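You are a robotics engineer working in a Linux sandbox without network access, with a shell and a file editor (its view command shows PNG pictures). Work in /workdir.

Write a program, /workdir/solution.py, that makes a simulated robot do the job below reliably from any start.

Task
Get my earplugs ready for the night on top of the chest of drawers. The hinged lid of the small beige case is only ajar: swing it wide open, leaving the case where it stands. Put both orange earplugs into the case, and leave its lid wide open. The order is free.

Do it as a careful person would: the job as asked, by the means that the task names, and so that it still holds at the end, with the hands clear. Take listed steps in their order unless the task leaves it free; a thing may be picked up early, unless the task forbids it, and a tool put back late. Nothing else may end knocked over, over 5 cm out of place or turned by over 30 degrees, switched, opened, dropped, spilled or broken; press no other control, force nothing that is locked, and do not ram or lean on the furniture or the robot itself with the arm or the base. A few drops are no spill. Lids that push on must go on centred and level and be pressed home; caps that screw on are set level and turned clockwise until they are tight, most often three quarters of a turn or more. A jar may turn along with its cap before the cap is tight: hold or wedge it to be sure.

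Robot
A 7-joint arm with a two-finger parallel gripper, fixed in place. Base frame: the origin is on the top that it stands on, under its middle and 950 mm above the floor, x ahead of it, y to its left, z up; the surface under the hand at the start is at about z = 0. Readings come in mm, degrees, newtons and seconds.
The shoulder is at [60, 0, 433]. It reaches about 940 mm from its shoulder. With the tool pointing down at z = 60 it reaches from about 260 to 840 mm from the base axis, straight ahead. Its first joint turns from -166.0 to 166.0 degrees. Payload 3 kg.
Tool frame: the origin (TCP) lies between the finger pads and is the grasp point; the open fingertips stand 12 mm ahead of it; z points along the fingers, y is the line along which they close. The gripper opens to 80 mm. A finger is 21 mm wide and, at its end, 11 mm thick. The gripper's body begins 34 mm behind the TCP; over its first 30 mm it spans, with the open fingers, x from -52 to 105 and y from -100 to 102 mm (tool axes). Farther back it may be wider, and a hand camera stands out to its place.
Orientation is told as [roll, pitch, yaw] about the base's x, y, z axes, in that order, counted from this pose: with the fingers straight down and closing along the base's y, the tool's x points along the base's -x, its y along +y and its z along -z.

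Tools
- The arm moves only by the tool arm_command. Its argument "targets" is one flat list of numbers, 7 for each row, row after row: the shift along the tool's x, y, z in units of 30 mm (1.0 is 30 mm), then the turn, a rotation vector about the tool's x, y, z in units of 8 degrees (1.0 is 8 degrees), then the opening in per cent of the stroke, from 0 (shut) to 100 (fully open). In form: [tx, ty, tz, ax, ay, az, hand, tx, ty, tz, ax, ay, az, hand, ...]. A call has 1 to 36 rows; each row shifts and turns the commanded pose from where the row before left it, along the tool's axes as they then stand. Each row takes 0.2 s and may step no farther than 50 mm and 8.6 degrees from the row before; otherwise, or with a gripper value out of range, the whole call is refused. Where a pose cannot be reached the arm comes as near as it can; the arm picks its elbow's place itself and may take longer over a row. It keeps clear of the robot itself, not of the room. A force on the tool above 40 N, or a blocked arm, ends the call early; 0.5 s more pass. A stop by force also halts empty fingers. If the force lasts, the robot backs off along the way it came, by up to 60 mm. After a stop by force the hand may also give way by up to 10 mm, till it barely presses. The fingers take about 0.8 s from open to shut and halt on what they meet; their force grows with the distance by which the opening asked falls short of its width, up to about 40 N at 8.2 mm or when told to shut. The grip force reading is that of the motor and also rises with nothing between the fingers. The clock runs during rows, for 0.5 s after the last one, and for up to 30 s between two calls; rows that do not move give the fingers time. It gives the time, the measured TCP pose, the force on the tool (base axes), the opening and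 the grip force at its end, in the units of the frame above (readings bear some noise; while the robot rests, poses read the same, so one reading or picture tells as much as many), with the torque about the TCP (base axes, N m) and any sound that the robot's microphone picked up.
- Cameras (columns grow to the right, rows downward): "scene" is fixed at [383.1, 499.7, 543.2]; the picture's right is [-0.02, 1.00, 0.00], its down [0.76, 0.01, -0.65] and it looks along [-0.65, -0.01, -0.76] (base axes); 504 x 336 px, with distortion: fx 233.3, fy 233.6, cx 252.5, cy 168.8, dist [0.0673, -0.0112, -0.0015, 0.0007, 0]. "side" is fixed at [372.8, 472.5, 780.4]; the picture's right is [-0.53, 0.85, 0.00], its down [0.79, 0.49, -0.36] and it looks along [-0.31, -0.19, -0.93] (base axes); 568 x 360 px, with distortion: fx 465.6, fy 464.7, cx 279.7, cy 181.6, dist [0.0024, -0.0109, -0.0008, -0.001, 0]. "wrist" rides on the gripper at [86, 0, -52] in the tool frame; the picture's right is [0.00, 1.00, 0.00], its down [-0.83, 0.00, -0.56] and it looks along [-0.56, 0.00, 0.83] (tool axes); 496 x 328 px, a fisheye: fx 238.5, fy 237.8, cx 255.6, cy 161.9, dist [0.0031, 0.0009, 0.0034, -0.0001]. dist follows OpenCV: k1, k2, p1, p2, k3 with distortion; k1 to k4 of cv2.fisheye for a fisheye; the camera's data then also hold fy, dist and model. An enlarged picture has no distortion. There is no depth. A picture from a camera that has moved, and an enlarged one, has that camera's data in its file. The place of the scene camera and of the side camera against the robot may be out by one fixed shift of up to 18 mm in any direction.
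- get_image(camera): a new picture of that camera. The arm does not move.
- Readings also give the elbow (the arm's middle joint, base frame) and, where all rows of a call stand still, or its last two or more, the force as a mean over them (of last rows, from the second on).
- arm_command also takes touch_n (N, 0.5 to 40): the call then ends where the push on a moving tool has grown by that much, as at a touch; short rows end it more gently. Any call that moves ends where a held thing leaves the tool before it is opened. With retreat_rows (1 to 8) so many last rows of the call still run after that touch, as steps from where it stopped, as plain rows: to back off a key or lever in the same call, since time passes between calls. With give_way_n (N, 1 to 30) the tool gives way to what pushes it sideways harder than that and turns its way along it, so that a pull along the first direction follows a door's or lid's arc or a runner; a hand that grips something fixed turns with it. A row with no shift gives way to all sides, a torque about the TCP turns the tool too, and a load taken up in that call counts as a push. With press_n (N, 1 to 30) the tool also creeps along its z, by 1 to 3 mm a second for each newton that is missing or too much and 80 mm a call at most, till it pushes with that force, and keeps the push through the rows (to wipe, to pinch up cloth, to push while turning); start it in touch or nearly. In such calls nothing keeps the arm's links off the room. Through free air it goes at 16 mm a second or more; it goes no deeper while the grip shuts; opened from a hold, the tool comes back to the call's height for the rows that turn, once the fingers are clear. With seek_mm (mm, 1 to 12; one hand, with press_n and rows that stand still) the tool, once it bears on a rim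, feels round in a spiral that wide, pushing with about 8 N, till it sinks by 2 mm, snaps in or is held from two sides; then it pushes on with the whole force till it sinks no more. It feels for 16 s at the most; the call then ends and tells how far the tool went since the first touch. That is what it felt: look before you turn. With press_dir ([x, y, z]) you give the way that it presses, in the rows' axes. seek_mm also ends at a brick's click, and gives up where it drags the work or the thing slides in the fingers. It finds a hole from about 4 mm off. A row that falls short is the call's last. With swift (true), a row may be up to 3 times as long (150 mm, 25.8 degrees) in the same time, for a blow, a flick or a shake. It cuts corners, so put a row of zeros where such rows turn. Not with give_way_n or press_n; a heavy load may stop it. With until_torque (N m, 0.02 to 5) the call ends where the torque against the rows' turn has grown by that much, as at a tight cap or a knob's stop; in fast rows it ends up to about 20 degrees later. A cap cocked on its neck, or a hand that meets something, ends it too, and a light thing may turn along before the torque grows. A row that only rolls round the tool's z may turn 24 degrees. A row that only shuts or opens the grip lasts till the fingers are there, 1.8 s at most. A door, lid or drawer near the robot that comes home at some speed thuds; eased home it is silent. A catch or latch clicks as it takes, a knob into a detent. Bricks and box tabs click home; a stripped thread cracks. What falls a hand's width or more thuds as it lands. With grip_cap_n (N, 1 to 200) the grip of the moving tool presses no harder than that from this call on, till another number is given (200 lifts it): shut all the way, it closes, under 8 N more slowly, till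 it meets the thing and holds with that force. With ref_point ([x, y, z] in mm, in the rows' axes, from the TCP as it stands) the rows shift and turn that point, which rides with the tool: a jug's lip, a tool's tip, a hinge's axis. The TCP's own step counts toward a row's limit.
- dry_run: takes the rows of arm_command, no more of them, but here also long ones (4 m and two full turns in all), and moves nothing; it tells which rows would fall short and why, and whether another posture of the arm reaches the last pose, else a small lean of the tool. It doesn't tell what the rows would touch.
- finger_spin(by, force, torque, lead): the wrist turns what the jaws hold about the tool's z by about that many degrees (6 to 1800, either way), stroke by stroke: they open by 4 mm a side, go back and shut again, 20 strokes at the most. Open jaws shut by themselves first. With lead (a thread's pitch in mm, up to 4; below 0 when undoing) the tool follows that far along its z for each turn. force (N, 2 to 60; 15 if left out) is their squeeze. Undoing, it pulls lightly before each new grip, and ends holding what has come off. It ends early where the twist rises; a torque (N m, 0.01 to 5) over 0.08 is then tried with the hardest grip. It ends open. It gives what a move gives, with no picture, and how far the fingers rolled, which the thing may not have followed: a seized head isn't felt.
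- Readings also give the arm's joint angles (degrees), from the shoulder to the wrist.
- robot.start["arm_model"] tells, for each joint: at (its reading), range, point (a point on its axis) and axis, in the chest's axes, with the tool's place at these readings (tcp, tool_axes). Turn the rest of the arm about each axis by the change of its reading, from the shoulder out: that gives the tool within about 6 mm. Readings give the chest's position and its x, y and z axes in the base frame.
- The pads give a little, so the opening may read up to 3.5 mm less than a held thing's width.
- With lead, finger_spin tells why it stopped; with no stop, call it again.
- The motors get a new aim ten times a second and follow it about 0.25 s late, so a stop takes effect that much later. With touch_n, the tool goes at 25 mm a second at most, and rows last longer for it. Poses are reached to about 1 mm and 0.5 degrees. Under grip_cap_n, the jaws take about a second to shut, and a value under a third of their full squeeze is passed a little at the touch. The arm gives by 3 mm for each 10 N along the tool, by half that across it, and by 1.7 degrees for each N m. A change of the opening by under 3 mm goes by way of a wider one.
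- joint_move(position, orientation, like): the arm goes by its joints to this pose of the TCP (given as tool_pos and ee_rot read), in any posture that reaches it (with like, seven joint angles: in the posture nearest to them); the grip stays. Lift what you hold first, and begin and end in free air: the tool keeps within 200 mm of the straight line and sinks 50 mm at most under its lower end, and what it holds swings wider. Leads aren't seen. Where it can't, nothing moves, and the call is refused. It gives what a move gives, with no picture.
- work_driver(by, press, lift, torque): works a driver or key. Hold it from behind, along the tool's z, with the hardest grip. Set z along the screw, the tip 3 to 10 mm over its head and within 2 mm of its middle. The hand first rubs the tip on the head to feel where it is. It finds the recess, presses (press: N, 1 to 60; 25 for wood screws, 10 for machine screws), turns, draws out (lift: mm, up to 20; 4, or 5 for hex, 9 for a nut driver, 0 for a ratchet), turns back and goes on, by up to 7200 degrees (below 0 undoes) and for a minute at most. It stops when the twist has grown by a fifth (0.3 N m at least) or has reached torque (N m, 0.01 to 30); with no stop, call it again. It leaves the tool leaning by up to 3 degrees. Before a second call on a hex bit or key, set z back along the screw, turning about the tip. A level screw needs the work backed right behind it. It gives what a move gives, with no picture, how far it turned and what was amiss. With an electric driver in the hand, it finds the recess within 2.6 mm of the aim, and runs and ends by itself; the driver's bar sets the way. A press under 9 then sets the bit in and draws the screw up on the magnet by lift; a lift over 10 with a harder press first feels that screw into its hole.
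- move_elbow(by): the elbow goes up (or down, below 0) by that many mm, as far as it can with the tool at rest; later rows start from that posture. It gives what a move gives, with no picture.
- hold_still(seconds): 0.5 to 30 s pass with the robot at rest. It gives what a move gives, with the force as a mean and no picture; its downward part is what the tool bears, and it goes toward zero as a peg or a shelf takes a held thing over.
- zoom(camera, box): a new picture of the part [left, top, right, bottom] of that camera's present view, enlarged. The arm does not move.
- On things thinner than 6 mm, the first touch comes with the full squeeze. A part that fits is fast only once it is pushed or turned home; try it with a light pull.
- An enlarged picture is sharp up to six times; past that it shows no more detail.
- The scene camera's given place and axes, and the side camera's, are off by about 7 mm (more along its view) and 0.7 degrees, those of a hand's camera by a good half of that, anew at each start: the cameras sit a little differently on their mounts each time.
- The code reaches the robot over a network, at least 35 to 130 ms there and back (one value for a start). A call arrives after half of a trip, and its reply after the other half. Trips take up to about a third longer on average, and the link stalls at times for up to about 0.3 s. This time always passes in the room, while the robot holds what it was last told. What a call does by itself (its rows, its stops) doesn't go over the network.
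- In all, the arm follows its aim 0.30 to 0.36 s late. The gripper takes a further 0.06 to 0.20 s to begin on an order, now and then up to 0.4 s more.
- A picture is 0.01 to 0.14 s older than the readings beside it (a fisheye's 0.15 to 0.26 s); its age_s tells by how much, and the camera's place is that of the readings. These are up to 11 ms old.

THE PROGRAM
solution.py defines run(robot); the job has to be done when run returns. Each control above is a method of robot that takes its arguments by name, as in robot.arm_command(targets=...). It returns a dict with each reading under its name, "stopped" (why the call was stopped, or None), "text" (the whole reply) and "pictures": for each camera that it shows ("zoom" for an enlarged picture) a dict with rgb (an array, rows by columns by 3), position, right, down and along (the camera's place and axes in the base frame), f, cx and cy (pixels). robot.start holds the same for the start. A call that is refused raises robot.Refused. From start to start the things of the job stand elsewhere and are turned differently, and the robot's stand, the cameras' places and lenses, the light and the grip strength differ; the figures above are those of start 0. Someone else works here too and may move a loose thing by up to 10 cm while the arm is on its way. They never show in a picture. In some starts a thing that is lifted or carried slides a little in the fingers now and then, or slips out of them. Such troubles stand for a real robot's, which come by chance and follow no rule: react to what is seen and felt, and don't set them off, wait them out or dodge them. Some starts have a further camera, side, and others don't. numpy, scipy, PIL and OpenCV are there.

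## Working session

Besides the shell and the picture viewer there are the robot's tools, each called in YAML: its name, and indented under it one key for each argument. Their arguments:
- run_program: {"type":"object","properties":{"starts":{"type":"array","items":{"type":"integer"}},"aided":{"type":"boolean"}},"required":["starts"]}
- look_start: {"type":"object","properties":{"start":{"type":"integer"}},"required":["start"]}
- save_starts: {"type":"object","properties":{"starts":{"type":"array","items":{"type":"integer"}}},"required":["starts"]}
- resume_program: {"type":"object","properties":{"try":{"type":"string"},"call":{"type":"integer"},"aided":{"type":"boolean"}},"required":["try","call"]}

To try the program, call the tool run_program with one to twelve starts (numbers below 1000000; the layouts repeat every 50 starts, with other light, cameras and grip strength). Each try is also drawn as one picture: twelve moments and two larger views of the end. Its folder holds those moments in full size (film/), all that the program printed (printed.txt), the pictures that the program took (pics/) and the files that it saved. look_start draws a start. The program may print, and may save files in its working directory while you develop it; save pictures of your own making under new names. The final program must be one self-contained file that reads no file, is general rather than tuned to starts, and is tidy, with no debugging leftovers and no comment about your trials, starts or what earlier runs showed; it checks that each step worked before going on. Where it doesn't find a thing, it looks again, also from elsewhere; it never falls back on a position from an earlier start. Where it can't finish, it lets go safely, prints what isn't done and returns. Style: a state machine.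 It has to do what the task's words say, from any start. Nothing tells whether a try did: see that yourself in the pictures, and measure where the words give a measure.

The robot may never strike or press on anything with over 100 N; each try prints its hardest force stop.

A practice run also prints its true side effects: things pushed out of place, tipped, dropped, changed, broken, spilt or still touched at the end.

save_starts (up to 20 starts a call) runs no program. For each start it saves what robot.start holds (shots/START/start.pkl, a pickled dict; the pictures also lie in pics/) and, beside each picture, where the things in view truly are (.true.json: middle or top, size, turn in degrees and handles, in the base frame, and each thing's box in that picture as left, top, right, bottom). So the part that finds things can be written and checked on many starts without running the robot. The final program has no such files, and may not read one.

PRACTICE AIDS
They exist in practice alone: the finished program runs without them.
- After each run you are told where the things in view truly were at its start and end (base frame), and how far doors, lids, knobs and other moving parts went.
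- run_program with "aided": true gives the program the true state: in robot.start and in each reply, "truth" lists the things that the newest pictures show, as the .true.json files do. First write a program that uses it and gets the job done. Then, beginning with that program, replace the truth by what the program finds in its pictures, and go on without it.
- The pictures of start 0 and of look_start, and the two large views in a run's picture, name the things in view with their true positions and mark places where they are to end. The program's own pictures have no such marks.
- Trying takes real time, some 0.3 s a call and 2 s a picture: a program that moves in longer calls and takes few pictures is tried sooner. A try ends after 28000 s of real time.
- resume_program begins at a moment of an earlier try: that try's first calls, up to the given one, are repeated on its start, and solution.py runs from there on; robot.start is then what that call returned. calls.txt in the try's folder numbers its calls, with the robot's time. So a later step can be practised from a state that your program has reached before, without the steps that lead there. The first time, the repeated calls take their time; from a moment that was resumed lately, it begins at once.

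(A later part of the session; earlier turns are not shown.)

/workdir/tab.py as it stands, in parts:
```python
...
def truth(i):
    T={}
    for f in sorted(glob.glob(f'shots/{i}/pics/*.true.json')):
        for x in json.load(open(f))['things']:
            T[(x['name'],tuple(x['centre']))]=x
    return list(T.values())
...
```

```bash
cd /workdir && cat src/20_cam.py src/22_calib.py src/24_case.py
```

```text
# ---------------------------------------------------------------- pictures

class View:
    """A picture with its camera. `mount` corrects the camera: shift and turn in its own axes."""

    def __init__(self, picture, mount=None):
        self.picture = picture
        self.rgb = picture["rgb"]
        self.size = np.array(self.rgb.shape[1::-1])
        self.focal = np.array([picture["f"], picture.get("fy", picture["f"])])
        self.centre = np.array([picture["cx"], picture["cy"]]) - 0.5     # counted from the first pixel's middle
        self.fisheye = picture.get("model") == "fisheye"
        self.dist = picture.get("dist")
        self.position = np.array(picture["position"], float)
        self.axes = np.column_stack([picture["right"], picture["down"], picture["along"]])
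        if mount is not None:
            self.position = self.position + self.axes @ mount[:3]
            self.axes = self.axes @ turn(mount[3:], 1)

    def project(self, points):
        c = (points - self.position) @ self.axes
        if self.fisheye:
            r = norm(c[..., :2])[..., None] + 1e-9
            theta = np.arctan2(r, c[..., 2:])
            xy = c[..., :2] / r * theta * np.polyval([*self.dist[::-1], 1], theta ** 2)
        else:
            xy = np.clip(c[..., :2] / np.maximum(c[..., 2:], 1e-3), -2, 2)
            if self.dist is not None:
                k1, k2, p1, p2, k3 = self.dist
                r2 = (xy ** 2).sum(-1, keepdims=True)
                xy = xy * (np.polyval([k3, k2, k1, 1], r2) + 2 * (xy @ [p2, p1])[..., None]) + r2 * [p2, p1]
        return self.centre + self.focal * xy

    def rays(self, pixels):
        xy = (np.asarray(pixels, float) - self.centre) / self.focal
        if self.fisheye:
            bent = norm(xy)[..., None] + 1e-9
            theta = bent
            for _ in range(4):
                theta = bent / np.polyval([*self.dist[::-1], 1], theta ** 2)
            xy = xy / bent * np.tan(np.minimum(theta, 1.5))
        rays = xy @ self.axes[:, :2].T + self.axes[:, 2]
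        return rays / norm(rays)[..., None]

    def on_plane(self, pixels, height):
        rays = self.rays(pixels)
        return self.position + rays * (height - self.position[2]) / np.minimum(rays[..., 2:], -1e-3)

    def sees(self, points, margin=3):
        pixels = self.project(points)
        offset = points - self.position
        return ((pixels > margin).all(-1) & (pixels < self.size - 1 - margin).all(-1)
                & (offset @ self.axes[:, 2] > 0.47 * norm(offset)))

    def sample(self, image, points):
        """The image's values at a two-dimensional array of points."""
        pixels = self.project(points).astype(np.float32)
        return cv2.remap(image, pixels[..., 0], pixels[..., 1], cv2.INTER_LINEAR, borderMode=cv2.BORDER_REPLICATE)

    def mask_without(self, balls, radii):
        """1 where the picture shows something other than these balls."""
        mask = np.ones(self.rgb.shape[:2], np.float32)
        depth = (balls - self.position) @ self.axes[:, 2]
        for pixel, d, radius in zip(self.project(balls), depth, radii):
            if d > radius:
                cv2.circle(mask, tuple(int(v) for v in pixel), int(self.focal[0] * radius / d), 0, -1)
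        return mask

    def mask_without_hand(self, pose, opening):
        """1 where a wrist picture shows something other than the hand."""
        mask = np.ones(self.rgb.shape[:2], np.float32)
        slices = [[[0, y, -60], [21, 15, 26]] for y in range(-90, 91, 30)]
        for centre, half in [*finger_boxes(opening), *np.array(slices, float)]:
            pixels = self.project(pose.p + (centre + (half + 3) * CORNERS) @ pose.R.T)
            cv2.fillConvexPoly(mask, cv2.convexHull(pixels.astype(np.int32)), 0)
        return mask


def colour_maps(rgb, blur=0.8):
    """Log brightness, redness (log R/G) and yellowness (log G/B): the last two hardly change in shade."""
    logs = np.log(cv2.GaussianBlur(rgb.astype(np.float32), (0, 0), blur) + 2)
    return logs[..., 1], logs[..., 0] - logs[..., 1], logs[..., 1] - logs[..., 2]


def ramp(value, low, high):
    return np.clip((value - low) / (high - low), 0, 1)


def wood_and_wall(rgb):
    """How much each pixel looks like the oak top, and like the plain grey wall."""
    light, red, yellow = colour_maps(rgb)
    lit = ramp(light, np.log(22), np.log(35))
    wood = ramp(red + yellow, 0.22, 0.32) * ramp(red, 0.03, 0.08) * ramp(red, 0.5, 0.35) * lit
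    wall = ramp(red + yellow, 0.2, 0.12) * ramp(red, 0.05, 0.01) * ramp(yellow, -0.03, 0.01) * lit
    rough = cv2.GaussianBlur(np.abs(light - cv2.GaussianBlur(light, (0, 0), 3)), (0, 0), 3)
    return wood.astype(np.float32), wall.astype(np.float32), (wall * ramp(rough, 0.02, 0.008)).astype(np.float32)


def fit_chest(views, masks, heights, indoors):
    """Place the chest's top so that the pictures show wood inside its long edges and wall behind it.

    `indoors` are points that lie on the room's side of the wall. Gives the chest and the fit's score.
    """
    cell, reach, gap = 12.0, 92, 2
    side = np.arange(-reach, reach + 1) * cell
    length, depth = round(CHEST_LENGTH / cell), round(CHEST_DEPTH / cell)
    images = []
    for view, mask in zip(views, masks):
        wood, grey, plain = wood_and_wall(view.rgb)
        images.append(np.dstack([wood, 1 - wood, grey, plain]) * mask[..., None])
    best = (-np.inf, None)
    for height in heights:
        points = grid(side, side, [height]).reshape(len(side), len(side), 3).transpose(1, 0, 2)
        flats = [(view.sample(image, points) * view.sees(points)[..., None]).astype(np.float32)
                 for view, image in zip(views, images)]
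        for bearing in rad(np.arange(0, 360, 3)):
            first = reach + int(np.max(indoors @ heading(bearing)) / cell)
            if first >= len(side) - 10:
                continue
            # Rows run into the wall, columns along it.
            basis = np.column_stack([heading(bearing - np.pi / 2)[:2], heading(bearing)[:2]])
            warp = np.column_stack([basis, reach - basis @ [reach, reach]])
            edges = area = 0
            for flat in flats:
                turned = cv2.warpAffine(flat, warp, flat.shape[:2], flags=cv2.WARP_INVERSE_MAP | cv2.INTER_LINEAR)
                wood, other, grey, plain = cv2.split(turned)
                back = np.roll(wood, gap, 0) * np.roll(grey, -gap, 0) * (0.3 + np.roll(plain, -4 * gap, 0))
                front = np.roll(wood, -gap, 0) * np.roll(other - plain, gap, 0)
                against = np.roll(wood, -2 * gap, 0) + np.roll(plain, 2 * gap, 0)
                edges = edges + back - 0.7 * against + 0.5 * np.roll(front, depth, 0)
                area = area + wood - 0.5 * other
            score = cv2.blur(edges, (length, 3)) + 0.3 * np.roll(cv2.blur(area, (length, depth)), depth // 2, 0)
            middles = np.stack(np.meshgrid(side, side - CHEST_DEPTH / 2), -1) @ basis.T
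            score[(middles[..., 0] < 0) | (norm(middles) > REACH)] = -np.inf
            score[:first] = -np.inf
            row, column = np.unravel_index(score.argmax(), score.shape)
            if score[row, column] > best[0]:
                middle = basis @ (np.array([column, row]) - reach) * cell
                best = (score[row, column], Chest(np.array([*middle, height]), wrap(bearing)))
    return best[1], best[0]


def smooth(image, mask, sigma):
    """A blur that draws only on the pixels in the mask."""
    return cv2.GaussianBlur(image * mask, (0, 0), sigma) / (cv2.GaussianBlur(mask, (0, 0), sigma) + 1e-4)


def grain_map(view, mask, points):
    """The wood's grain as this view shows it at a grid of points, and where it is seen."""
    light, red, yellow = colour_maps(view.rgb, 0.5)
    seen = (view.sample(mask, points) * view.sees(points) > 0.99).astype(np.float32)
    wood = view.sample(wood_and_wall(view.rgb)[0], points) * seen
    flat = view.sample(light, points)
    wood = (cv2.erode(wood, np.ones((3, 3))) > 0.3).astype(np.float32)
    grain = smooth(flat, wood, 0.8) - smooth(flat, wood, 4)
    return np.clip(grain, -0.08, 0.08) * wood, wood


def match_grain(a, b, seen_a, seen_b, half, search):
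    """Find patches of map a in map b. Gives their cells in both, and each match's sharpness (2 x 2)."""
    whole_a, whole_b = (cv2.blur(seen, (2 * half + 1,) * 2) > 0.85 for seen in (seen_a, seen_b))
    edge, matches = half + search, []
    for row, column in product(range(edge, a.shape[0] - edge, half), range(edge, a.shape[1] - edge, half)):
        if not (whole_a[row, column] and whole_b[row, column]):
            continue
        fit = cv2.matchTemplate(b[row - edge:row + edge + 1, column - edge:column + edge + 1],
                                a[row - half:row + half + 1, column - half:column + half + 1], cv2.TM_CCOEFF_NORMED)
        r, c = np.unravel_index(fit.argmax(), fit.shape)
        if fit[r, c] < 0.55 or min(r, c) == 0 or max(r, c) == 2 * search:
            continue
        f = fit[r - 1:r + 2, c - 1:c + 2].astype(float)
        mixed = (f[0, 2] + f[2, 0] - f[0, 0] - f[2, 2]) / 4
        bend = np.array([[2 * f[1, 1] - f[0, 1] - f[2, 1], mixed], [mixed, 2 * f[1, 1] - f[1, 0] - f[1, 2]]])
        if np.linalg.eigvalsh(bend)[0] > 1e-3:
            shift = np.linalg.solve(bend, [(f[2, 1] - f[0, 1]) / 2, (f[1, 2] - f[1, 0]) / 2])
            matches.append(([row, column], np.array([row + r, column + c]) - search + np.clip(shift, -1, 1),
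                            np.linalg.cholesky(bend / (1.1 - f[1, 1]))))
    return [np.array(part) for part in zip(*matches)]


def calibrate(pictures, masks, middle, mount):
    """Find the camera's mount and the top's height at which the pictures agree on the wood's grain.

    `middle` is a point near the middle of what they show. Gives the mount, the height and how many patches agree.
    """
    guess, spread = np.array([*mount, middle[2]]), np.array([3, 3, 3, 0.007, 0.007, 0.007])
    for cell, half, search, tolerance in ((3.5, 16, 22, 8.0), (2.0, 16, 10, 2.0), (1.3, 16, 5, 0.6), (1.3, 16, 3, 0.4)):
        side = np.arange(-400, 400, cell)
        corner = np.array([*(middle[:2] + side[0]), guess[6]])
        points = (grid(side - side[0], side - side[0], [0]) + corner).reshape(len(side), len(side), 3)
        views = [View(picture, guess[:6]) for picture in pictures]
        maps = [grain_map(view, mask, points) for view, mask in zip(views, masks)]
        pairs = []
        for i, j in combinations(range(len(views)), 2):
            found = match_grain(maps[i][0], maps[j][0], maps[i][1], maps[j][1], half, search)
            if found:
                here, there = (corner + cell * np.pad(cells, ((0, 0), (0, 1))) for cells in found[:2])
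                pairs.append((i, j, views[i].project(here), views[j].project(there), found[2]))
        if not pairs:
            return mount, middle[2], 0

        def gaps(x):
            cameras, rows = [View(picture, x[:6]) for picture in pictures], []
            for i, j, a, b, sharpness in pairs:
                gap = (cameras[i].on_plane(a, x[6]) - cameras[j].on_plane(b, x[6]))[:, None, :2]
                rows.append((gap @ sharpness)[:, 0] * 600 / (cameras[i].position[2] + cameras[j].position[2] - 2 * x[6]))
            return np.vstack(rows)

        if cell > 3:
            heights = guess[6] + np.arange(-100, 101, 5)
            guess[6] = max(heights, key=lambda z: np.exp(-(norm(gaps([*guess[:6], z])) / tolerance) ** 2).sum())
        guess = least_squares(lambda x: np.append(gaps(x) / tolerance, 0.7 * x[:6] / spread), guess,
                              loss="cauchy", x_scale=[*spread, 3]).x
    return guess[:6], guess[6], int((norm(gaps(guess)) < tolerance).sum())


def blend(views, masks, images, points):
    """What each view's image holds at a grid of points (views, rows, columns), and whether it sees them."""
    seen = np.array([(view.sample(mask, points) > 0.99) & view.sees(points) for view, mask in zip(views, masks)])
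    return np.array([view.sample(image, points) for view, image in zip(views, images)]), seen


def refine_chest(views, masks, chest):
    """Fit the long edges of the top, whose height is known, to the pictures. Gives the chest and the edge's contrast."""
    woods = [wood_and_wall(view.rgb)[0] for view in views]
    along = np.arange(-330, 331, 6.0)
    for turns, span in ((np.arange(-14, 14.1, 1), 110), (np.arange(-1, 1.01, 0.125), 12)):
        fits, out = [], np.arange(-span - 4, span + 4.1, 1.0)
        for trial in (replace(chest, bearing=chest.bearing + angle) for angle in rad(turns)):
            steps = []
            for edge in (0, CHEST_DEPTH):
                wood, seen = blend(views, masks, woods, trial.point(along[None], edge + out[:, None]))
                steps.append(((wood[:, 8:] - wood[:, :-8]) * seen[:, 8:] * seen[:, :-8]).mean((0, 2)))
            score = np.convolve(steps[0] - 0.5 * cv2.erode(steps[1], np.ones(7)).ravel(), np.ones(7) / 7, "same")
            fits.append((score.max(), replace(trial, back=trial.point(0, out[4 + score.argmax()]))))
        contrast, chest = max(fits, key=lambda fit: fit[0])
    return chest, contrast


# ---------------------------------------------------------------- the case

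@dataclass
class Case:
    place: np.ndarray     # the middle of its underside
    yaw: float
    lid: float

    @property
    def axes(self):
        return turn(UP, self.yaw)

    @property
    def lid_axes(self):
        return self.axes @ turn([-1, 0, 0], self.lid)

    @property
    def hinge(self):
        return self.place + self.axes @ HINGE

    def to_tray(self, points):
        return (points - self.place) @ self.axes

    def to_lid(self, points):
        return (points - self.hinge) @ self.lid_axes

    def dots(self):
        """Points on its surface, in and around the tray and on the lid."""
        rim = CASE_EDGES[CASE_EDGES[:, 0] == 0]
        tray = rim[:, 2:5] + rim[:, 1:2] * (rim[:, 5:8] + rim[:, 8:]) * 0.8
        lid = np.vstack([surface_dots(LID_BOX, 6), surface_dots(TAB_BOX, 4)])
        return np.vstack([self.place + tray @ self.axes.T, self.hinge + lid @ self.lid_axes.T])

    def distance(self, points):
        """From points to the case, whose tray counts as solid."""
        on_lid = self.to_lid(points)
        return np.min([box_distance(self.to_tray(points), *TRAY_BOX, 3), box_distance(on_lid, *LID_BOX, 2),
                       box_distance(on_lid, *TAB_BOX)], 0)

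    def hides(self, points, eye):
        """Whether the lid, or for points outside it the tray, stands between the points and the eye."""
        in_tray, on_lid = self.to_tray(points), self.to_lid(points)
        outside = (np.abs(in_tray[..., :2]) > TRAY[:2]).any(-1)
        return ray_meets(on_lid, self.to_lid(eye) - on_lid, LID_BOX) | outside & ray_meets(in_tray, self.to_tray(eye) - in_tray, TRAY_BOX)

    def shift_from(self, other):
        """How far its corners lie from those of the other estimate."""
        return norm(self.place - other.place) + 30 * abs(wrap(self.yaw - other.yaw))


def outline(on_lid, centre, half, corner, rounding, up, inward=False):
    """Points along one edge of a rounded slab: on the lid?, rounding, place, and the two faces' normals."""
    rows = []
    for k in range(4):
        normal, side = heading(k * np.pi / 2), heading((k + 1) * np.pi / 2)
        deep, wide = half[k % 2] - corner, half[1 - k % 2] - corner
        count = max(1, round(wide / 2.5))
        spots = [(normal * deep + side * wide * (2 * n + 1 - count) / count, normal) for n in range(count)]
        spots.append((normal * deep + side * wide, heading((k + 0.5) * np.pi / 2)))
        rows += [[on_lid, rounding, *(centre + spot + out * (corner - rounding) - up * rounding * UP),
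                  *(-out if inward else out), *(up * UP)] for spot, out in spots]
    return np.array(rows)


CASE_EDGES = np.vstack([
    outline(0, np.zeros(3), TRAY, 7, 5.5, -1),
    outline(0, TRAY[2] * UP, TRAY, 7, 3, 1),
    outline(0, TRAY[2] * UP, CAVITY, 4, 0, 1, inward=True),
    outline(1, LID_BOX[0] - LID_BOX[1] * UP, LID_BOX[1], 3, 2.2, -1),
    outline(1, LID_BOX[0] + LID_BOX[1] * UP, LID_BOX[1], 3, 1.9, 1),
])


def ray_meets(origin, direction, box):
    """Whether rays pass through a box ahead of their origins."""
    near = (box[0] - origin) / (direction + 1e-9)
    span = (box[1] - 0.7) / np.abs(direction + 1e-9)
    return (near + span).min(-1) > np.maximum((near - span).max(-1), 0)


def case_edges(guesses, height, eye):
    """The edges of cases (x, y, yaw, lid) that `eye` sees: points, directions across them, weights, on the outline?"""
    x, y, yaw, lid = guesses.T
    tray = Rotation.from_rotvec(yaw[:, None] * UP)
    frames = [tray.as_matrix(), (tray * Rotation.from_rotvec(lid[:, None] * [-1, 0, 0])).as_matrix()]
    place = np.column_stack([x, y, np.full(len(x), height)])
    origins = [place, place + frames[0] @ HINGE]
    eyes = [np.einsum("ni,nij->nj", eye - origin, frame)[:, None] for origin, frame in zip(origins, frames)]
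    parts = []
    for part, other, box in ((0, 1, LID_BOX), (1, 0, TRAY_BOX)):
        edges = CASE_EDGES[CASE_EDGES[:, 0] == part]
        rounding, spot, side, face = edges[:, 1:2], edges[:, 2:5], edges[:, 5:8], edges[:, 8:]
        sight = eyes[part] - spot
        a, b = ((sight * normal).sum(-1, keepdims=True) for normal in (side, face))
        across = (b * side - a * face) * np.sign(b) / np.hypot(a, b)
        back = frames[part].transpose(0, 2, 1)
        points = (spot + rounding * across) @ back + origins[part][:, None]
        local = (points - origins[other][:, None]) @ frames[other]
        seen = np.where(rounding > 0, a * b < 0, b > 0)[..., 0] & ~ray_meets(local, eyes[other] - local, box)
        outer = (rounding[:, 0] > 0) & ~ray_meets(local, local - eyes[other], box)
        parts.append((points, across @ back, seen * np.hypot(a, b)[..., 0] / norm(sight), outer))
    return [np.concatenate(pair, 1) for pair in zip(*parts)]


def edge_support(views, images, guesses, height, blur):
    """How well the pictures bear out the edges of each guess, from about -1 (not at all) to 1."""
    total = 0
    for view, image in zip(views, images):
        points, across, weight, outer = case_edges(guesses, height, view.position)
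        inside, outside = (view.sample(image, points + side * blur * across) for side in (-1, 1))
        light, red, yellow, _ = np.moveaxis(outside - inside, -1, 0)
        # The top is browner than the case; other things behind it merely differ.
        tint = np.hypot(red, yellow) * np.where(red + yellow > 0, 1, 0.5)
        strength = np.where(outer, np.hypot(tint / 0.05, light / 0.25), np.abs(light) / 0.15)
        weight = weight * inside[..., 3] * view.sees(points)
        total = total + (weight * (strength - 0.8) / (strength + 0.8)).sum(1)
    return total / (35 * len(views))


def fit_case(views, masks, guesses, height, steps):
    """Improve on the best guesses (x, y, yaw, lid) by ever smaller random steps (mm). Gives a case and its support."""
    random = np.random.default_rng(0)
    for step in steps:
        blur = max(0.4, 0.7 * step)
        images = []
        for view, mask in zip(views, masks):
            scale = view.focal[0] / norm(view.position - [*guesses[0, :2], height])
            images.append(np.dstack([*colour_maps(view.rgb, max(0.5, 0.7 * blur * scale)), mask]))
            blur = max(blur, 0.8 / scale)
        for _ in range(2):
            support = np.concatenate([edge_support(views, images, part, height, blur)
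                                      for part in np.array_split(guesses, 1 + len(guesses) // 1000)])
            guesses, kept = guesses[np.argsort(-support)], []
            while len(guesses) and len(kept) < (12 if step > 1 else 4):
                kept.append(guesses[0])
                guesses = guesses[norm((guesses - guesses[0]) * [1, 1, 25, 25]) > 2.5 * step]
            moves = random.normal(size=(len(kept), 40, 4)) * step / [1, 1, 25, 25] * (np.arange(40) > 0)[:, None]
            guesses = (np.array(kept)[:, None] + moves).reshape(-1, 4)
            guesses[:, 3] = np.clip(guesses[:, 3], 0, LID_STOP + 0.1)
    x, y, yaw, lid = guesses[0]
    return Case(np.array([x, y, height]), wrap(yaw), lid), support.max()
```

```bash
cd /workdir && cat src/26_plug.py src/28_search.py src/40_plan.py src/42_views.py
```

```text
# ---------------------------------------------------------------- the plugs

@dataclass
class Plug:
    place: np.ndarray     # its middle
    yaw: float            # of its axis
    length: float         # of the orange patch that shows it


def orange(view):
    """How much each pixel looks like a plug: far redder than the wood."""
    light, red, yellow = colour_maps(view.rgb, 0.5 if view.fisheye else 1.0)
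    wood = wood_and_wall(view.rgb)[0] > 0.5
    usual = np.median(red[wood]) if wood.mean() > 0.05 else 0.17
    return (ramp(red - usual, 0.1, 0.4) * ramp(yellow, 0.1, 0.25) * ramp(light, 2.0, 2.5)).astype(np.float32)


def plugs_in(view, mask, middle, reach):
    """The orange patches within `reach` of a point, taken to lie at its height."""
    cell = 0.4
    side = np.arange(-reach, reach, cell)
    points = (middle + grid(side, side, [0])).reshape(len(side), len(side), 3)
    patch = (view.sample(orange(view) * mask, points) * view.sees(points) > 0.5).astype(np.uint8)
    count, labels = cv2.connectedComponents(cv2.dilate(patch, np.ones((5, 5))))
    plugs = []
    for spots in (points[(labels == k) & (patch > 0)] for k in range(1, count)):
        if len(spots) * cell ** 2 > 12:
            centre = spots.mean(0)
            axis = np.linalg.svd(spots - centre, full_matrices=False)[2][0]
            low, high = np.percentile((spots - centre) @ axis, [0.5, 99.5])
            plugs.append(Plug(centre + axis * (low + high) / 2, np.arctan2(axis[1], axis[0]), high - low))
    return plugs


# ---------------------------------------------------------------- searching the top

def against_wood(view, mask):
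    """Brightness, redness and yellowness, each less that of the wood in the same picture."""
    maps = np.dstack(colour_maps(view.rgb))
    wood = wood_and_wall(view.rgb)[0] * mask > 0.5
    return maps - np.median(maps[wood] if wood.any() else maps.reshape(-1, 3), 0)


def top_map(views, masks, images, chest, up, cell):
    """The mean of the views' images on a grid of points over the top, where the arm can reach. Gives both."""
    points = chest.point(np.arange(-600, 600, cell)[None], np.arange(0, CHEST_DEPTH, cell)[:, None], up)
    values, seen = blend(views, masks, images, points)
    reached = (norm(points[..., :2]) < REACH) & (box_distance(points, *STAND) > 40)
    return ((values * seen).sum(0) / np.maximum(seen.sum(0), min(2, len(views))) * reached).astype(np.float32), points


def peaks(image, points, least, apart, most):
    image, found = image.copy(), []
    while len(found) < most and image.max() > least:
        found.append(points.reshape(-1, 3)[image.argmax()])
        image[norm(points - found[-1]) < apart] = 0
    return found


def case_spots(views, masks, chest):
    """Places of pale patches as large as the case with wood around them, likeliest first."""
    tints = [cv2.split(against_wood(view, mask)) for view, mask in zip(views, masks)]
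    woods = [ramp(red + yellow, -0.16, -0.08) for _, red, yellow in tints]
    pales = [(1 - wood) * ramp(red, -0.185, -0.15) * ramp(light, -0.9, -0.6) for wood, (light, red, _) in zip(woods, tints)]
    pale, points = top_map(views, masks, pales, chest, 15, 3)
    around = cv2.GaussianBlur(top_map(views, masks, woods, chest, 0, 3)[0], (0, 0), 16)
    return peaks(cv2.GaussianBlur(pale, (0, 0), 5, borderType=cv2.BORDER_CONSTANT) * around, points, 0.1, 45, 4)


def plug_spots(views, masks, chest):
    """Places of small orange patches, likeliest first."""
    red, points = top_map(views, masks, [orange(view) for view in views], chest, PLUG_RADIUS, 1.5)
    return peaks(cv2.GaussianBlur(red, (0, 0), 2) - cv2.GaussianBlur(red, (0, 0), 10), points, 0.1, 22, 4)


def clutter_dots(views, masks, chest):
    """Points in small dark things that stand on the top."""
    images = []
    for view, mask in zip(views, masks):
        light, red, yellow = cv2.split(against_wood(view, mask))
        images.append(ramp(light, -0.4, -0.7) * ramp(red + yellow, -0.15, -0.3))
    dark, points = top_map(views, masks, images, chest, 14, 3)
    _, labels, stats, _ = cv2.connectedComponentsWithStats(cv2.erode((dark > 0.55).astype(np.uint8), np.ones((4, 4))))
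    solid = cv2.dilate((stats[labels, cv2.CC_STAT_AREA] < 500).astype(np.uint8), np.ones((6, 6)))
    spots = points[::2, ::2][solid[::2, ::2] > 0]
    return np.vstack([spots, spots + 14 * UP])


def case_guesses(spots, lids):
    """Cases (x, y, yaw, lid) at any yaw around each spot."""
    around = grid([-5, 0, 5], [-5, 0, 5], rad(np.arange(0, 360, 15)), lids)
    around[:, :2] -= 14 * (1 - np.cos(around[:, 3:])) * np.column_stack([-np.sin(around[:, 2]), np.cos(around[:, 2])])
    return np.vstack([around + [*spot[:2], 0, 0] for spot in spots])


# ---------------------------------------------------------------- planning

HAND_DOTS = np.vstack([corners_of(HAND_BOXES[:6]), grid([-22, 22], np.arange(-75, 76, 25), [-34, -110]),
                       grid([0], [-50, 0, 50], [TIP])])
NO_DOTS = np.zeros((0, 3))


def whole_hand(opening):
    return np.concatenate([HAND_BOXES, finger_boxes(opening)])


def clearance(poses, boxes, dots):
    """The least distance from boxes that ride on the tool to these points, at each pose."""
    low, high = poses.p.reshape(-1, 3).min(0), poses.p.reshape(-1, 3).max(0)
    dots = dots[box_distance(dots, (low + high) / 2, (high - low) / 2) < 170]
    local = ((dots - poses.p[..., None, :]) @ poses.R).astype(np.float32)
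    return np.min([box_distance(local, *box).min(-1, initial=170) for box in boxes.astype(np.float32)], 0)


@dataclass
class Plan:
    path: Pose
    posture: np.ndarray     # at the path's first pose
    opening: float
    cost: float


class Planner:
    """Judges poses, paths and postures by their room: the mm left to the nearest obstacle."""

    def __init__(self, kinematics):
        self.kin = kinematics
        self.chest = None
        self.doubt = 0.0      # how far off the wall and the top may be

    def stand_room(self, points):
        room = box_distance(points, *STAND)
        for x, y, radius, top in POSTS:
            room = np.minimum(room, np.maximum(norm(points[..., :2] - [x, y]) - radius, points[..., 2] - top))
        return room

    def hand_room(self, poses, opening):
        """Room between the hand and the wall, the top (the fingers may touch it) and the robot's stand."""
        def extent(direction, boxes, rounding):
            local = direction @ poses.R
            return (local @ boxes[:, 0].T + np.abs(local) @ (boxes[:, 1] - rounding[:, None]).T + rounding).max(-1)

        fingers, inward = finger_boxes(opening), heading(self.chest.bearing)
        to_wall = np.maximum(extent(inward, HAND_BOXES, HAND_ROUNDING), extent(inward, fingers, np.zeros(len(fingers))))
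        wall = self.chest.out(poses.p) + WALL_GAP - to_wall
        top = poses.p[..., 2] - self.chest.height - extent(-UP, HAND_BOXES, HAND_ROUNDING)
        stand = self.stand_room(poses.p[..., None, :] + HAND_DOTS @ np.swapaxes(poses.R, -1, -2)).min(-1) - 12
        return np.minimum(np.minimum(wall, top) - self.doubt, stand)

    def link_room(self, q):
        balls, radii = self.kin.link_balls(q)
        room = np.minimum(self.chest.out(balls) + WALL_GAP, balls[..., 2] - self.chest.height - 30) - self.doubt
        room[:, 6:] = np.minimum(room[:, 6:], self.stand_room(balls[:, 6:]))
        return (room - radii).min(1) - 8

    def postures(self, poses, now):
        """Several postures for each pose, with the elbow swung and the forearm twisted: (poses, kinds, 7)."""
        swings, twists = rad(np.vstack([grid([-75, -45, -20, 0, 20, 45, 75], [0]), grid([-30, 0, 30], [-130, 130])])).T
        seeds = np.tile(rad([0, 20, 0, 125, 0, 40, 0]), (len(poses), len(swings) + 1, 1))
        offset = poses.p - self.kin.points[0]
        seeds[:, 1:, 0] = np.arctan2(offset[:, 1], offset[:, 0])[:, None] + swings
        seeds[:, 1:, 2], seeds[:, 1:, 4] = -swings, twists
        seeds[:, 0] = now
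        q, poses = seeds.reshape(-1, 7), poses[np.repeat(np.arange(len(poses)), len(swings) + 1)]
        middle = (self.kin.low[6] + self.kin.high[6]) / 2
        for rounds in (6, 14):
            local = np.einsum("nij,ni->nj", self.kin.tool_poses(q).R, poses.R[:, :, 0])
            q[:, 6] = middle + wrap(q[:, 6] + np.arctan2(local[:, 1], local[:, 0]) - middle)
            q, _ = self.kin.solve(q, poses, rounds)
        return q.reshape(seeds.shape)

    def follow(self, q, paths):
        """Run postures (n, 7) along paths (n, steps). Gives the last postures, the room, and the strain."""
        room, strain = np.full(len(q), np.inf), np.zeros(len(q))
        for k in range(paths.p.shape[1]):
            after, miss = self.kin.solve(q, paths[:, k], 3)
            room = np.minimum(room, np.where(miss < 1.5, self.link_room(after), -np.inf))
            swing = np.abs(after - q).max(1)
            strain = np.maximum(strain, 12 * ramp(self.kin.joint_room(after), rad(15), 0) ** 2 + 20 * ramp(swing, 0.3, 0.7))
            room[self.kin.joint_room(after) < rad(2)] = -np.inf
            q = after
        return q, room, strain

    def can_follow(self, now, path):
        _, room, strain = self.follow(now[None], path[None])
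        return room[0] > 0 and strain[0] < 25

    def choose(self, paths, costs, now, opening, obstacles=(), need=6.0):
        """The best plan among these paths, or None. Obstacles are (boxes on the tool, points to keep them off)."""
        hand = self.hand_room(paths, opening).min(1)
        costs = np.where(hand >= need, costs + 20 * ramp(hand, need + 16, need) ** 2, np.inf)
        order, best, tried = np.argsort(costs)[:np.isfinite(costs).sum()], None, 0
        for picks in np.split(order, np.arange(50, len(order), 50)) if len(order) else []:
            if best and (costs[picks[0]] + 4 > best.cost or tried > 250):
                break
            for boxes, dots in obstacles:
                gap = clearance(paths[picks], boxes, dots).min(1) if len(picks) else np.zeros(0)
                costs[picks] += 25 * ramp(gap, 9, 2) ** 2
                picks = picks[gap > 2]
            if not len(picks):
                continue
            tried += len(picks)
            q = self.postures(paths[picks, 0], now)
            picks, q = np.repeat(picks, q.shape[1]), q.reshape(-1, 7)
            _, room, strain = self.follow(q, paths[picks])
            total = (costs[picks] + strain + 25 * ramp(room, need + 50, need) ** 2
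                     + 5 * np.abs(q[:, 2]) + 1.5 * np.abs(q[:, 4]) + 1.5 * norm(q - now))
            total[room < need] = np.inf
            if total.min() < (best.cost if best else np.inf):
                best = Plan(paths[picks[total.argmin()]], q[total.argmin()], opening, total.min())
        return best

    def swing_room(self, a, b, opening, case):
        """Room along straight moves of the joints from postures a to postures b, on the way only."""
        a, b = np.broadcast_arrays(np.atleast_2d(a), np.atleast_2d(b))
        share = np.linspace(0, 1, 17)
        q = (a[:, None] + (b - a)[:, None] * share[:, None]).reshape(-1, 7)
        poses = self.kin.tool_poses(q)
        dots = poses.p[:, None] + HAND_DOTS @ poses.R.transpose(0, 2, 1)
        above = dots[..., 2] - self.chest.height - self.doubt
        if case is not None:
            above = np.minimum(above, np.maximum(above - 35, norm(dots[..., :2] - case.place[:2]) - 40))
        room = np.min([self.hand_room(poses, opening), self.link_room(q), above.min(1) - 25], 0).reshape(len(a), -1)
        # The ends are given; between them ask for more room the farther the path has come from both.
        ends = room[:, :1] * (1 - share) + room[:, -1:] * share
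        return (room - np.minimum(ends - 4, 20))[:, 1:-1].min(1)

    def route(self, now, goal, opening, case):
        """Postures that lead to the goal by straight moves of the joints, or None."""
        if self.swing_room(now, goal, opening, case)[0] >= 0:
            return [goal]
        ends = self.chest.along(self.kin.tool_poses(np.array([now, goal])).p)
        spots = [self.chest.point(along, out, up + self.doubt) for along, out, up in product(ends, (180, 260, 340), (170, 280))]
        poses = stack([Pose(spot, tool_axes(yaw)) for spot in spots for yaw in rad(np.arange(0, 360, 45))])
        vias = self.postures(poses, (now + goal) / 2).reshape(-1, 7)
        room = np.minimum(self.link_room(vias), self.hand_room(self.kin.tool_poses(vias), opening))
        vias = vias[(room > 20) & (self.kin.joint_room(vias) > 0.1)]
        if not len(vias):
            return None
        leave, arrive = self.swing_room(now, vias, opening, case) >= 0, self.swing_room(vias, goal, opening, case) >= 0
        if (leave & arrive).any():
            both = vias[leave & arrive]
            return [both[(norm(both - now) + norm(both - goal)).argmin()], goal]
        for first in sorted(vias[leave], key=lambda q: norm(q - now))[:20 * arrive.any()]:
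            seconds = vias[arrive][self.swing_room(first, vias[arrive], opening, case) >= 0]
            if len(seconds):
                return [first, seconds[(norm(seconds - first) + norm(seconds - goal)).argmin()], goal]
        return None


def cheapest(plans):
    return min(filter(None, plans), key=lambda plan: plan.cost, default=None)


# ---------------------------------------------------------------- where to look from

def plan_view(planner, now, opening, target, distance, bearing, slant, case=None, shown=None):
    """A pose from which the camera looks at the target, about along this bearing and `slant` off straight down.

    The case, if given, is kept from hiding the points `shown`.
    """
    turns, slants, scales, raised = grid(rad(np.arange(-180, 180, 15)), rad([5, 15, 25, 35, 45]), [1, 1.25, 1.5], rad([0, 10, 20])).T
    bearings = bearing + turns
    R = tool_axes(bearings, CAMERA_TILT - slants - raised, bearings)
    eyes = target - (distance * scales)[:, None] * (np.sin(slants)[:, None] * heading(bearings) - np.cos(slants)[:, None] * UP)
    costs = 15 * np.abs(turns) + 40 * np.abs(slants - slant) + 20 * (scales - 1) + 20 * raised
    obstacles = []
    if case is not None:
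        costs += 80 * case.hides(shown, eyes[:, None]).mean(1)
        obstacles.append((whole_hand(opening), case.dots() + 20 * UP))
    return planner.choose(shifted_paths(R, [eyes - R @ CAMERA_PLACE]), costs, now, opening, obstacles, need=14)
```

```bash
cd /workdir && cat src/44_lid.py src/50_arm.py; cat t_plan.py; cat body.py; cat mont.py tab.py
```

```text
# ---------------------------------------------------------------- swinging the lid

@dataclass
class Scoops:
    """A batch of ways to hold a fingertip under the lid: the hand's axes, the tip on the tool, the spot on the lid."""
    R: np.ndarray
    tip: np.ndarray
    spot: np.ndarray
    dots: np.ndarray        # on the working fingers, in the tool frame

    def __getitem__(self, index):
        return Scoops(self.R[index], self.tip[index], self.spot[index], self.dots)

    def depths(self, case, shifts):
        """How far under the lid the tips must stay for the fingers just to touch it, with the spots shifted."""
        def batch(k):
            offsets = (self.dots - self.tip[k, None]) @ (self.R[k].transpose(0, 2, 1) @ case.lid_axes)
            x, y, z = np.moveaxis(offsets + self.spot[k, None], -1, 0).astype(np.float32, order="C")
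            return [np.max([(z - 4 * np.maximum(np.maximum(np.abs(x + dx) - wide, np.abs(y + dy - middle) - deep), -0.7))
                            .max(1) - 2.8 - level + thick for (_, middle, level), (wide, deep, thick)
                            in (LID_BOX.tolist(), TAB_BOX.tolist())], 0) for dx, dy in shifts]
        return in_batches(batch, len(self.R))

    def contacts(self, case):
        """The TCPs at which the fingers bear on the lid."""
        depth, = self.depths(case, [(0, 0)])
        return case.hinge + (self.spot - depth[:, None] * UP) @ case.lid_axes.T - (self.R @ self.tip[..., None])[..., 0]

    def slopes(self, case):
        """How steeply the lid would slip off the fingers; 0 where they push squarely."""
        depth, *around = self.depths(case, [(0, 0), (-2.5, 0), (2.5, 0), (0, -2.5), (0, 2.5)])
        return norm(np.abs(np.array(around) - depth).reshape(2, 2, -1).max(1).T) / 2.5

    def gaps(self, case, tcp):
        """The distance between the working fingers and the case."""
        return in_batches(lambda k: [case.distance(tcp[k, None] + self.dots @ self.R[k].transpose(0, 2, 1)).min(1)], len(tcp))[0]


def all_scoops(case, fingers):
    toward, lean, roll = grid(rad(np.arange(-120, 121, 10)), rad([30, 38, 45, 52]), rad(np.arange(-90, 91, 15))).T
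    toward = toward + case.yaw - np.pi / 2
    R = np.vstack([tool_axes(toward + roll, lean, toward), tool_axes(case.yaw + rad(np.arange(0, 360, 15)))])
    corners = corners_of(fingers)
    corners = corners[corners[:, 2] > TIP - 1]
    lead = np.exp((R[:, :, 2] + 1.2 * UP)[:, None] @ R @ corners.T / 2)[:, 0]
    spots = grid([-21, -15, 0, 15, 21], [-33, -36], [0])
    kind, spot = np.nonzero(np.outer(R[:, :, 2] @ case.axes[:, 0], spots[:, 0]) < 4)      # on the side it comes from
    dots = np.vstack([surface_dots(box, 3 if box[0, 2] > -5 else 8) for box in fingers])
    return Scoops(R[kind], (lead @ corners / lead.sum(1, keepdims=True))[kind], spots[spot], dots)


def plan_scoop(planner, now, case, things, opening, working, end):
    """A stroke in which the `working` fingers slip under the lid and swing it to the angle `end`, or None."""
    fingers = finger_boxes(opening).reshape(2, -1, 2, 3)
    scoops, normal = all_scoops(case, np.vstack(fingers[working])), case.lid_axes[:, 2]
    aims = case.hinge + scoops.spot @ case.lid_axes.T - (scoops.R @ scoops.tip[..., None])[..., 0]
    scoops = scoops[planner.hand_room(Pose(aims - 4 * normal, scoops.R), opening) > 5]

    # The fingers come in along the lid, a little below it, and must touch nothing on the way.
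    entry = scoops.contacts(case) - 4 * normal
    outward = (scoops.R[:, :, 2] @ normal)[:, None] * normal - scoops.R[:, :, 2]
    outward /= norm(outward)[:, None] + 1e-9
    gap = np.where(case.distance(entry + (scoops.R @ scoops.tip[..., None])[..., 0]) > 2, np.inf, 0)
    for back in (0, 6, 14, 24):
        keep = gap > 2
        scoops, entry, outward = scoops[keep], entry[keep], outward[keep]
        gap = np.minimum(gap[keep], scoops.gaps(case, entry + back * outward))
    stages = [replace(case, lid=angle) for angle in np.linspace(case.lid, end, 7)]
    slopes = np.array([scoops.slopes(stage) for stage in stages[::2]])
    costs = 40 * (slopes ** 2).mean(0) + 15 * slopes.max(0) ** 2 + 12 * ramp(gap, 3.8, 2) + np.abs(scoops.spot[:, 0]) / 4
    keep = (gap > 2) & (slopes.max(0) < 1.5)
    if not keep.any():
        return None

    scoops, entry, outside = scoops[keep], entry[keep], (entry + 24 * outward)[keep]
    places = [scoops.contacts(stage) for stage in stages]
    free, away = places[-1] - 9 * stages[-1].lid_axes[:, 2], 35 * UP - 15 * scoops.R[:, :, 2]
    paths = shifted_paths(scoops.R, [outside + away, outside, entry, *places, free, free + away])
    idle = np.vstack([HAND_BOXES, *(fingers[k] for k in (0, 1) if k not in working)])
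    swept = np.vstack([stage.dots()[::3] for stage in stages[::2]])
    return planner.choose(paths, costs[keep], now, opening, [(whole_hand(opening), things), (idle, swept)])


def plan_lid(planner, now, case, things):
    """The best stroke that swings the lid to its stop; where that would be awkward, one that goes part of the way."""
    plans = []
    for end, extra in ((LID_STOP, 0), (rad(75), 20))[:1 + (case.lid < rad(55))]:
        for opening, working in ((20, [0, 1]), (0, [0, 1]), (STROKE, [0]), (STROKE, [1])):
            plan = plan_scoop(planner, now, case, things, opening, working, end)
            if plan and plan.cost < 25 + 2 * extra and not extra:
                return plan
            plans.append(plan and replace(plan, cost=plan.cost + extra))
        if cheapest(plans) and cheapest(plans).cost < 70:
            break
    return cheapest(plans)


# ---------------------------------------------------------------- driving the arm

class Arm:
    """Sends poses to the robot and keeps track of the commanded pose."""

    def __init__(self, robot):
        self.robot = robot
        self.reading = robot.start
        self.aim = Pose.of(robot.start)
        self.opening = STROKE

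    @property
    def pose(self):
        return Pose.of(self.reading)

    @property
    def joints(self):
        return rad(self.reading["joint angles"])

    def note(self, reading, aim):
        """Keep the reading. True if the arm got to its aim."""
        self.reading = reading
        shift, angle = aim.gap_to(self.pose)
        arrived = not reading["stopped"] and shift < 5 and angle < rad(3)
        self.aim = aim if arrived else self.pose
        return arrived

    def go(self, way, step=25.0, angle=rad(6), settle=2, **options):
        """Go along straight lines through the poses. True if the last one was reached."""
        poses = subdivide(self.aim, way, step, angle)
        poses += [poses[-1]] * settle
        while poses:
            chunk, poses = poses[:36], poses[36:]
            targets = []
            for a, b in zip([self.aim] + chunk, chunk):
                targets += [*((b.p - a.p) @ a.R / 30), *(Rotation.from_matrix(a.R.T @ b.R).as_rotvec() / rad(8)),
                            100 * self.opening / STROKE]
            reading = self.robot.arm_command(targets=[float(v) for v in targets], **options)
            if poses and not reading["stopped"]:
                self.reading, self.aim = reading, chunk[-1]
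            elif not self.note(reading, chunk[-1]):
                return False
        return True

    def grip(self, opening, wait=2, **options):
        """Set the fingers. Gives the opening that they reach."""
        self.opening = opening
        self.go([self.aim], settle=wait, **options)
        return self.reading["opening"]

    def swing(self, pose, posture):
        """Move by the joints to this pose, in this posture. True if it was reached."""
        angles = Rotation.from_matrix(pose.R @ DOWN_POSE).as_euler("xyz", degrees=True)
        try:
            reading = self.robot.joint_move(position=pose.p.tolist(), orientation=angles.tolist(),
                                            like=np.degrees(posture).tolist())
        except self.robot.Refused:
            return False
        return self.note(reading, pose)

    def rest(self, seconds=0.5):
        self.reading = self.robot.hold_still(seconds=seconds)


import pickle,sys,time
from solution import *
from t_chest import true_chest
from tab import truth
np.set_printoptions(precision=0,suppress=True,linewidth=190)
def world(i):
    s=pickle.load(open(f'shots/{i}/start.pkl','rb')); pl=Planner(Kinematics(s)); ch=true_chest(i); pl.chest=Chest(ch.point(0,3.5),ch.bearing); tr=truth(i)
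    c=[t for t in tr if t['name']=='beige earplug case'][0]; case=Case(np.array([*c['centre'][:2],ch.height]),rad(c['yaw']),rad(29.6))
    plugs=[Plug(np.array(t['centre']),rad(t['yaw']+90),24) for t in tr if t['name']=='orange earplug']
    clutter=ch.point(308,402)+grid(np.arange(-18,19,6),np.arange(-18,19,6),[14,28])
    o=ch.point(150,220,200); now=pl.postures(stack([Pose(o,tool_axes(np.arctan2(o[1],o[0])))]),np.zeros(7))[0,4]
    return pl,case,plugs,clutter,now
def describe(plan,case):
    R=case.axes.T@plan.path.R[0]; z=R[:,2]; lean=np.arccos(-z[2]); t=np.arctan2(-z[1],-z[0]); R0=tool_axes(t,lean,t); roll=np.arctan2(R0[:,1]@R[:,0],R0[:,0]@R[:,0])
    return f'cost {plan.cost:.0f} op {plan.opening:.0f} lean {np.degrees(lean):.0f} from {np.degrees(wrap(t+np.pi/2)):.0f} roll {np.degrees(roll):.0f} q {np.degrees(plan.posture)}'
if __name__=='__main__':
    for i in map(int,sys.argv[1:]):
        pl,case,plugs,clutter,now=world(i); t=time.time()
        things=np.vstack([clutter]+[p.place+4*UP+np.outer([-12,0,12],heading(p.yaw)) for p in plugs])
        plan=plan_lid(pl,now,case,things)
        print(i,'out %.0f r %.0f'%(pl.chest.out(case.place),norm(case.place[:2])),plan and describe(plan,case),plan and case.to_tray(plan.path.p[-3]),round(time.time()-t,1),flush=True)
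def run(robot):
    kin=Kinematics(robot.start); pl=Planner(kin); arm=Arm(robot); s=robot.start
    pl.chest=Chest(np.array([400,290,0.]),np.pi/2)
    R=tool_axes(-np.pi/2+np.pi,rad(-0),0)
    for R in [tool_axes(rad(-90),rad(70),rad(-90))]:
        P=Pose(np.array([540,240,150.]),R)
        plan=pl.choose(stack([P,P.moved([0,30,0])])[None],np.zeros(1),arm.joints,0)
        for w in pl.route(arm.joints,plan.posture,80,None): print(arm.swing(kin.tool_poses(w[None])[0],w))
        arm.grip(0)
        arm.go([P.moved([0,25,0])])
        print(arm.go([P.moved([0,70,0])],step=1.5,touch_n=3),arm.reading['stopped'],arm.reading['force'])
        c=corners_of(finger_boxes(0))@arm.pose.R.T+arm.pose.p
        print('wall y',c[:,1].max())
        arm.go([P])
import pickle,sys,numpy as np,cv2
def mont(ims,cols,name,cell=None):
    h=max(i.shape[0] for i in ims); w=max(i.shape[1] for i in ims)
    if cell: w,h=cell
    rows=(len(ims)+cols-1)//cols
    M=np.zeros((rows*h,cols*w,3),np.uint8)
    for k,i in enumerate(ims):
        if cell:
            s=min(w/i.shape[1],h/i.shape[0]); i=cv2.resize(i,(int(i.shape[1]*s),int(i.shape[0]*s)),interpolation=cv2.INTER_AREA if s<1 else cv2.INTER_CUBIC)
        M[k//cols*h:k//cols*h+i.shape[0],k%cols*w:k%cols*w+i.shape[1]]=i
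    cv2.imwrite(name,M[...,::-1])
if __name__=='__main__':
    ims=[]
    for i in sys.argv[2:]:
        s=pickle.load(open(f'shots/{i}/start.pkl','rb'))
        for c in('scene','side','wrist'):
            im=s['pictures'][c]['rgb'].copy() if c in s['pictures'] else np.zeros((100,100,3),np.uint8)
            cv2.putText(im,f'{i} {c}',(5,15),0,.5,(255,255,0),1)
            ims.append(im)
    mont(ims,3,sys.argv[1])
import pickle,json,glob,numpy as np,sys
def truth(i):
    T={}
    for f in sorted(glob.glob(f'shots/{i}/pics/*.true.json')):
        for x in json.load(open(f))['things']:
            T[(x['name'],tuple(x['centre']))]=x
    return list(T.values())
if __name__=='__main__':
  names=set()
  for i in range(50):
    s=pickle.load(open(f'shots/{i}/start.pkl','rb'))
    t=truth(i)
    names|={x['name'] for x in t}
    c=[x for x in t if x['name']=='beige earplug case'][0]
    l=[x for x in t if x['name']=='earplug case lid'][0]
    p=[(x['centre'][:2],x['yaw']) for x in t if x['name']=='orange earplug']
    cl=[x['centre'][:2] for x in t if x['name']=='face cloth']
    print(i,[int(v) for v in s['tool_pos']],len(s['pictures']),'case',[int(v) for v in c['centre']],c['yaw'],c['size']==[52,40,15],l['now'],[([int(v) for v in a],int(b)) for a,b in p],cl)
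  print(names)
```

```bash
cd /workdir && ls runs runs/011_start0 runs/011_start0/pics v | head -120; cat t_cal.py t_search.py t_case.py; python3 -c "
from tab import truth
import json
for t in truth(0): print(json.dumps(t))
"
```

```text
runs:
004_start0
005_start0
006_start0
007_start7
008_start0
009_start6
010_start2
010_start3
011_start0
011_start10
011_start19
011_start22
011_start23
011_start29
011_start3
011_start4
011_start42
011_start47
011_start48
011_start7
012_start3
013_start3

runs/011_start0:
cal.pkl
calls.txt
film
film.png
out.pkl
pics
printed.txt
solution.py

runs/011_start0/pics:
000_scene.json
000_scene.png
000_side.json
000_side.png
000_wrist.json
000_wrist.png
007_wrist.json
007_wrist.png
010_wrist.json
010_wrist.png
015_wrist.json
015_wrist.png
019_wrist.json
019_wrist.png
024_zoom.json
024_zoom.png
029_zoom.json
029_zoom.png
034_zoom.json
034_zoom.png

v:
a.png
b.png
import pickle,sys,time,glob,os
from solution import *
from t_chest import true_chest
def load(d,fresh=False):
    o=pickle.load(open(f'{d}/out.pkl','rb')); i=int(d.split('start')[1].strip('/'))%50; T=true_chest(i)
    pics=[x[0] for x in o['survey']]; masks=[View(x[0]).mask_without_hand(Pose.of(x[1]),80) for x in o['survey']]
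    ch=Chest(*o['rough']); sh=np.array([60,0,433.]); a0=ch.along(sh); mid=ch.point(a0-np.sign(a0)*440,235)
    if fresh or not os.path.exists(f'{d}/cal.pkl'):
        mount,z,n=calibrate(pics,masks,mid,np.zeros(6))
        views=[View(p,mount) for p in pics]
        t=time.time()
        c,con=refine_chest(views,masks,Chest(np.array([*ch.point(a0-np.sign(a0)*440,0)[:2],z]),ch.bearing))
        print(i,mount[:3].round(1),np.degrees(mount[3:]).round(2),'dz',round(z-T.height,2),n,'edge',round(T.out(c.back),1),round(np.degrees(wrap(c.bearing-T.bearing)),2),round(con,2),'along',round(T.along(c.back)),round(time.time()-t,1))
        pickle.dump((mount,c.back,c.bearing),open(f'{d}/cal.pkl','wb'))
    mount,b,be=pickle.load(open(f'{d}/cal.pkl','rb'))
    return o,i,mount,Chest(b,be),[View(p,mount) for p in pics],masks
if __name__=='__main__':
    for d in sys.argv[1:]: load(d,True)
from t_case import *
np.set_printoptions(precision=1,suppress=True,linewidth=190)
for d in sorted(glob.glob(sys.argv[1])):
    o,i,mount,ch,views,masks=load(d); tr=sum([x[1]['truth'] for x in o['survey']],[])+o['start']['truth']; T=true_case(tr,ch.height)
    tp=np.array([t['centre'] for t in tr if t['name']=='orange earplug']); cg=np.array([t['centre'] for t in tr if 'charger' in t['name']][0])
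    t=time.time(); S=case_spots(views,masks,ch); P=plug_spots(views,masks,ch); D=clutter_dots(views,masks,ch); t1=time.time()-t
    print(i,[round(norm((s-T.place)[:2])) for s in S],[round(norm(tp-p).min(),1).item() for p in P],len(D),(norm(D-cg)<45).sum(),(norm(D-T.place)<45).sum(),round(t1,1),end=' ')
    t=time.time()
    for s in S[:1]:
        vs=sorted(range(4),key=lambda k:norm(views[k].position-s)+1000*(1-views[k].sample(masks[k],s[None,None])[0,0]*views[k].sees(s)))[:3]
        c,sup=fit_case([views[k] for k in vs],[masks[k] for k in vs],case_guesses([s],rad([25,65,110])),ch.height,(3,1.5,.8))
        print(err(c,T) if norm(c.place-T.place)<30 else '',round(sup,2),end=' ')
    print(round(time.time()-t,1))
import pickle,glob,sys,time
from solution import *
from t_cal import load
from mont import mont
def true_case(tr,z):
    c=[t for t in tr if t['name']=='beige earplug case'][0]; l=[t for t in tr if t['name']=='earplug case lid'][0]
    return Case(np.array([*c['centre'][:2],z]),rad(c['yaw']),rad(l['now']))
def draw(v,c,s=2):
    im=cv2.resize(v.rgb,None,fx=s,fy=s,interpolation=cv2.INTER_CUBIC); im=np.clip(im*(130/np.median(im[...,0])),0,255).astype(np.uint8)
    P,A,S,O=[x[0] for x in case_edges(np.array([[*c.place[:2],c.yaw,c.lid]]),c.place[2],v.position)]
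    for p,o in zip(v.project(P[S>0]),O[S>0]): cv2.circle(im,tuple(int(round(x)) for x in (p+.5)*s-.5),2,(255,0,0) if o else (0,255,0),-1)
    u=((v.project(c.place+[0,0,18])+.5)*s).astype(int); h=int(45*v.focal[0]/norm(c.place-v.position)*s)
    return im[max(0,u[1]-h):u[1]+h,max(0,u[0]-h):u[0]+h]
def err(c,t): return np.round([*t.to_tray(c.place)[:2],np.degrees(wrap(c.yaw-t.yaw)),np.degrees(c.lid-t.lid)],1)
if __name__=='__main__':
    ims=[]; rng=np.random.default_rng(1)
    for d in sorted(glob.glob('runs/011_start*')):
        o,i,mount,ch,views,masks=load(d)
        T=true_case(o['case'][0][2],ch.height)
        c0=T.place[:2]+rng.uniform(-6,6,2)
        G=grid(c0[0]+np.arange(-8,9,4),c0[1]+np.arange(-8,9,4),rad(np.arange(0,360,12)),rad([10,30,50,70,90,112]))
        t=time.time(); c,s=fit_case(views,masks,G,ch.height,(3,2,1.2,.7)); print(i,'survey',err(c,T),round(s,2),round(time.time()-t,1),end=' | ')
        for x in o['case']:
            v=View(x[0],mount); t=time.time()
            c,s=fit_case([v],[np.ones(v.rgb.shape[:2],np.float32)],G,ch.height,(3,2,1.2,.7,.4,.2)); print(err(c,T),round(s,2),round(time.time()-t,1),end=' | ')
            ims.append(draw(v,c))
        print()
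    mont(ims,6,'v/a.png',cell=(320,320))
{"name": "earplug case lid", "centre": [185.0, 397.0, 28.0], "moves": "turns", "axis": [-0.95, -0.32, 0.0], "pivot": [180.0, 413.0, 15.0], "now": 29.6, "shut_open": [0.0, 115.0], "box": [280, 161, 308, 196]}
{"name": "orange earplug", "centre": [198.0, 481.0, 4.0], "size": [8.0, 8.0, 24.0], "yaw": 135.0, "tilt": 90, "foot_top_z": [0.0, 8.0]}
{"name": "beige earplug case", "centre": [187.0, 393.0, 8.0], "size": [52.0, 40.0, 15.0], "yaw": 19.0, "tilt": 0, "foot_top_z": [0.0, 15.0], "box": [276, 157, 300, 182]}
{"name": "orange earplug", "centre": [311.0, 453.0, 4.0], "size": [8.0, 8.0, 24.0], "yaw": 135.0, "tilt": 90, "foot_top_z": [0.0, 8.0]}
{"name": "face cloth", "centre": [2.0, 113.0, 3.0], "corners": [[-8.0, -109.0, 3.0], [214.0, 96.0, 3.0], [13.0, 324.0, 3.0], [-209.0, 119.0, 3.0]], "top_z": 5.0, "box": [122, -34, 250, 149]}
```

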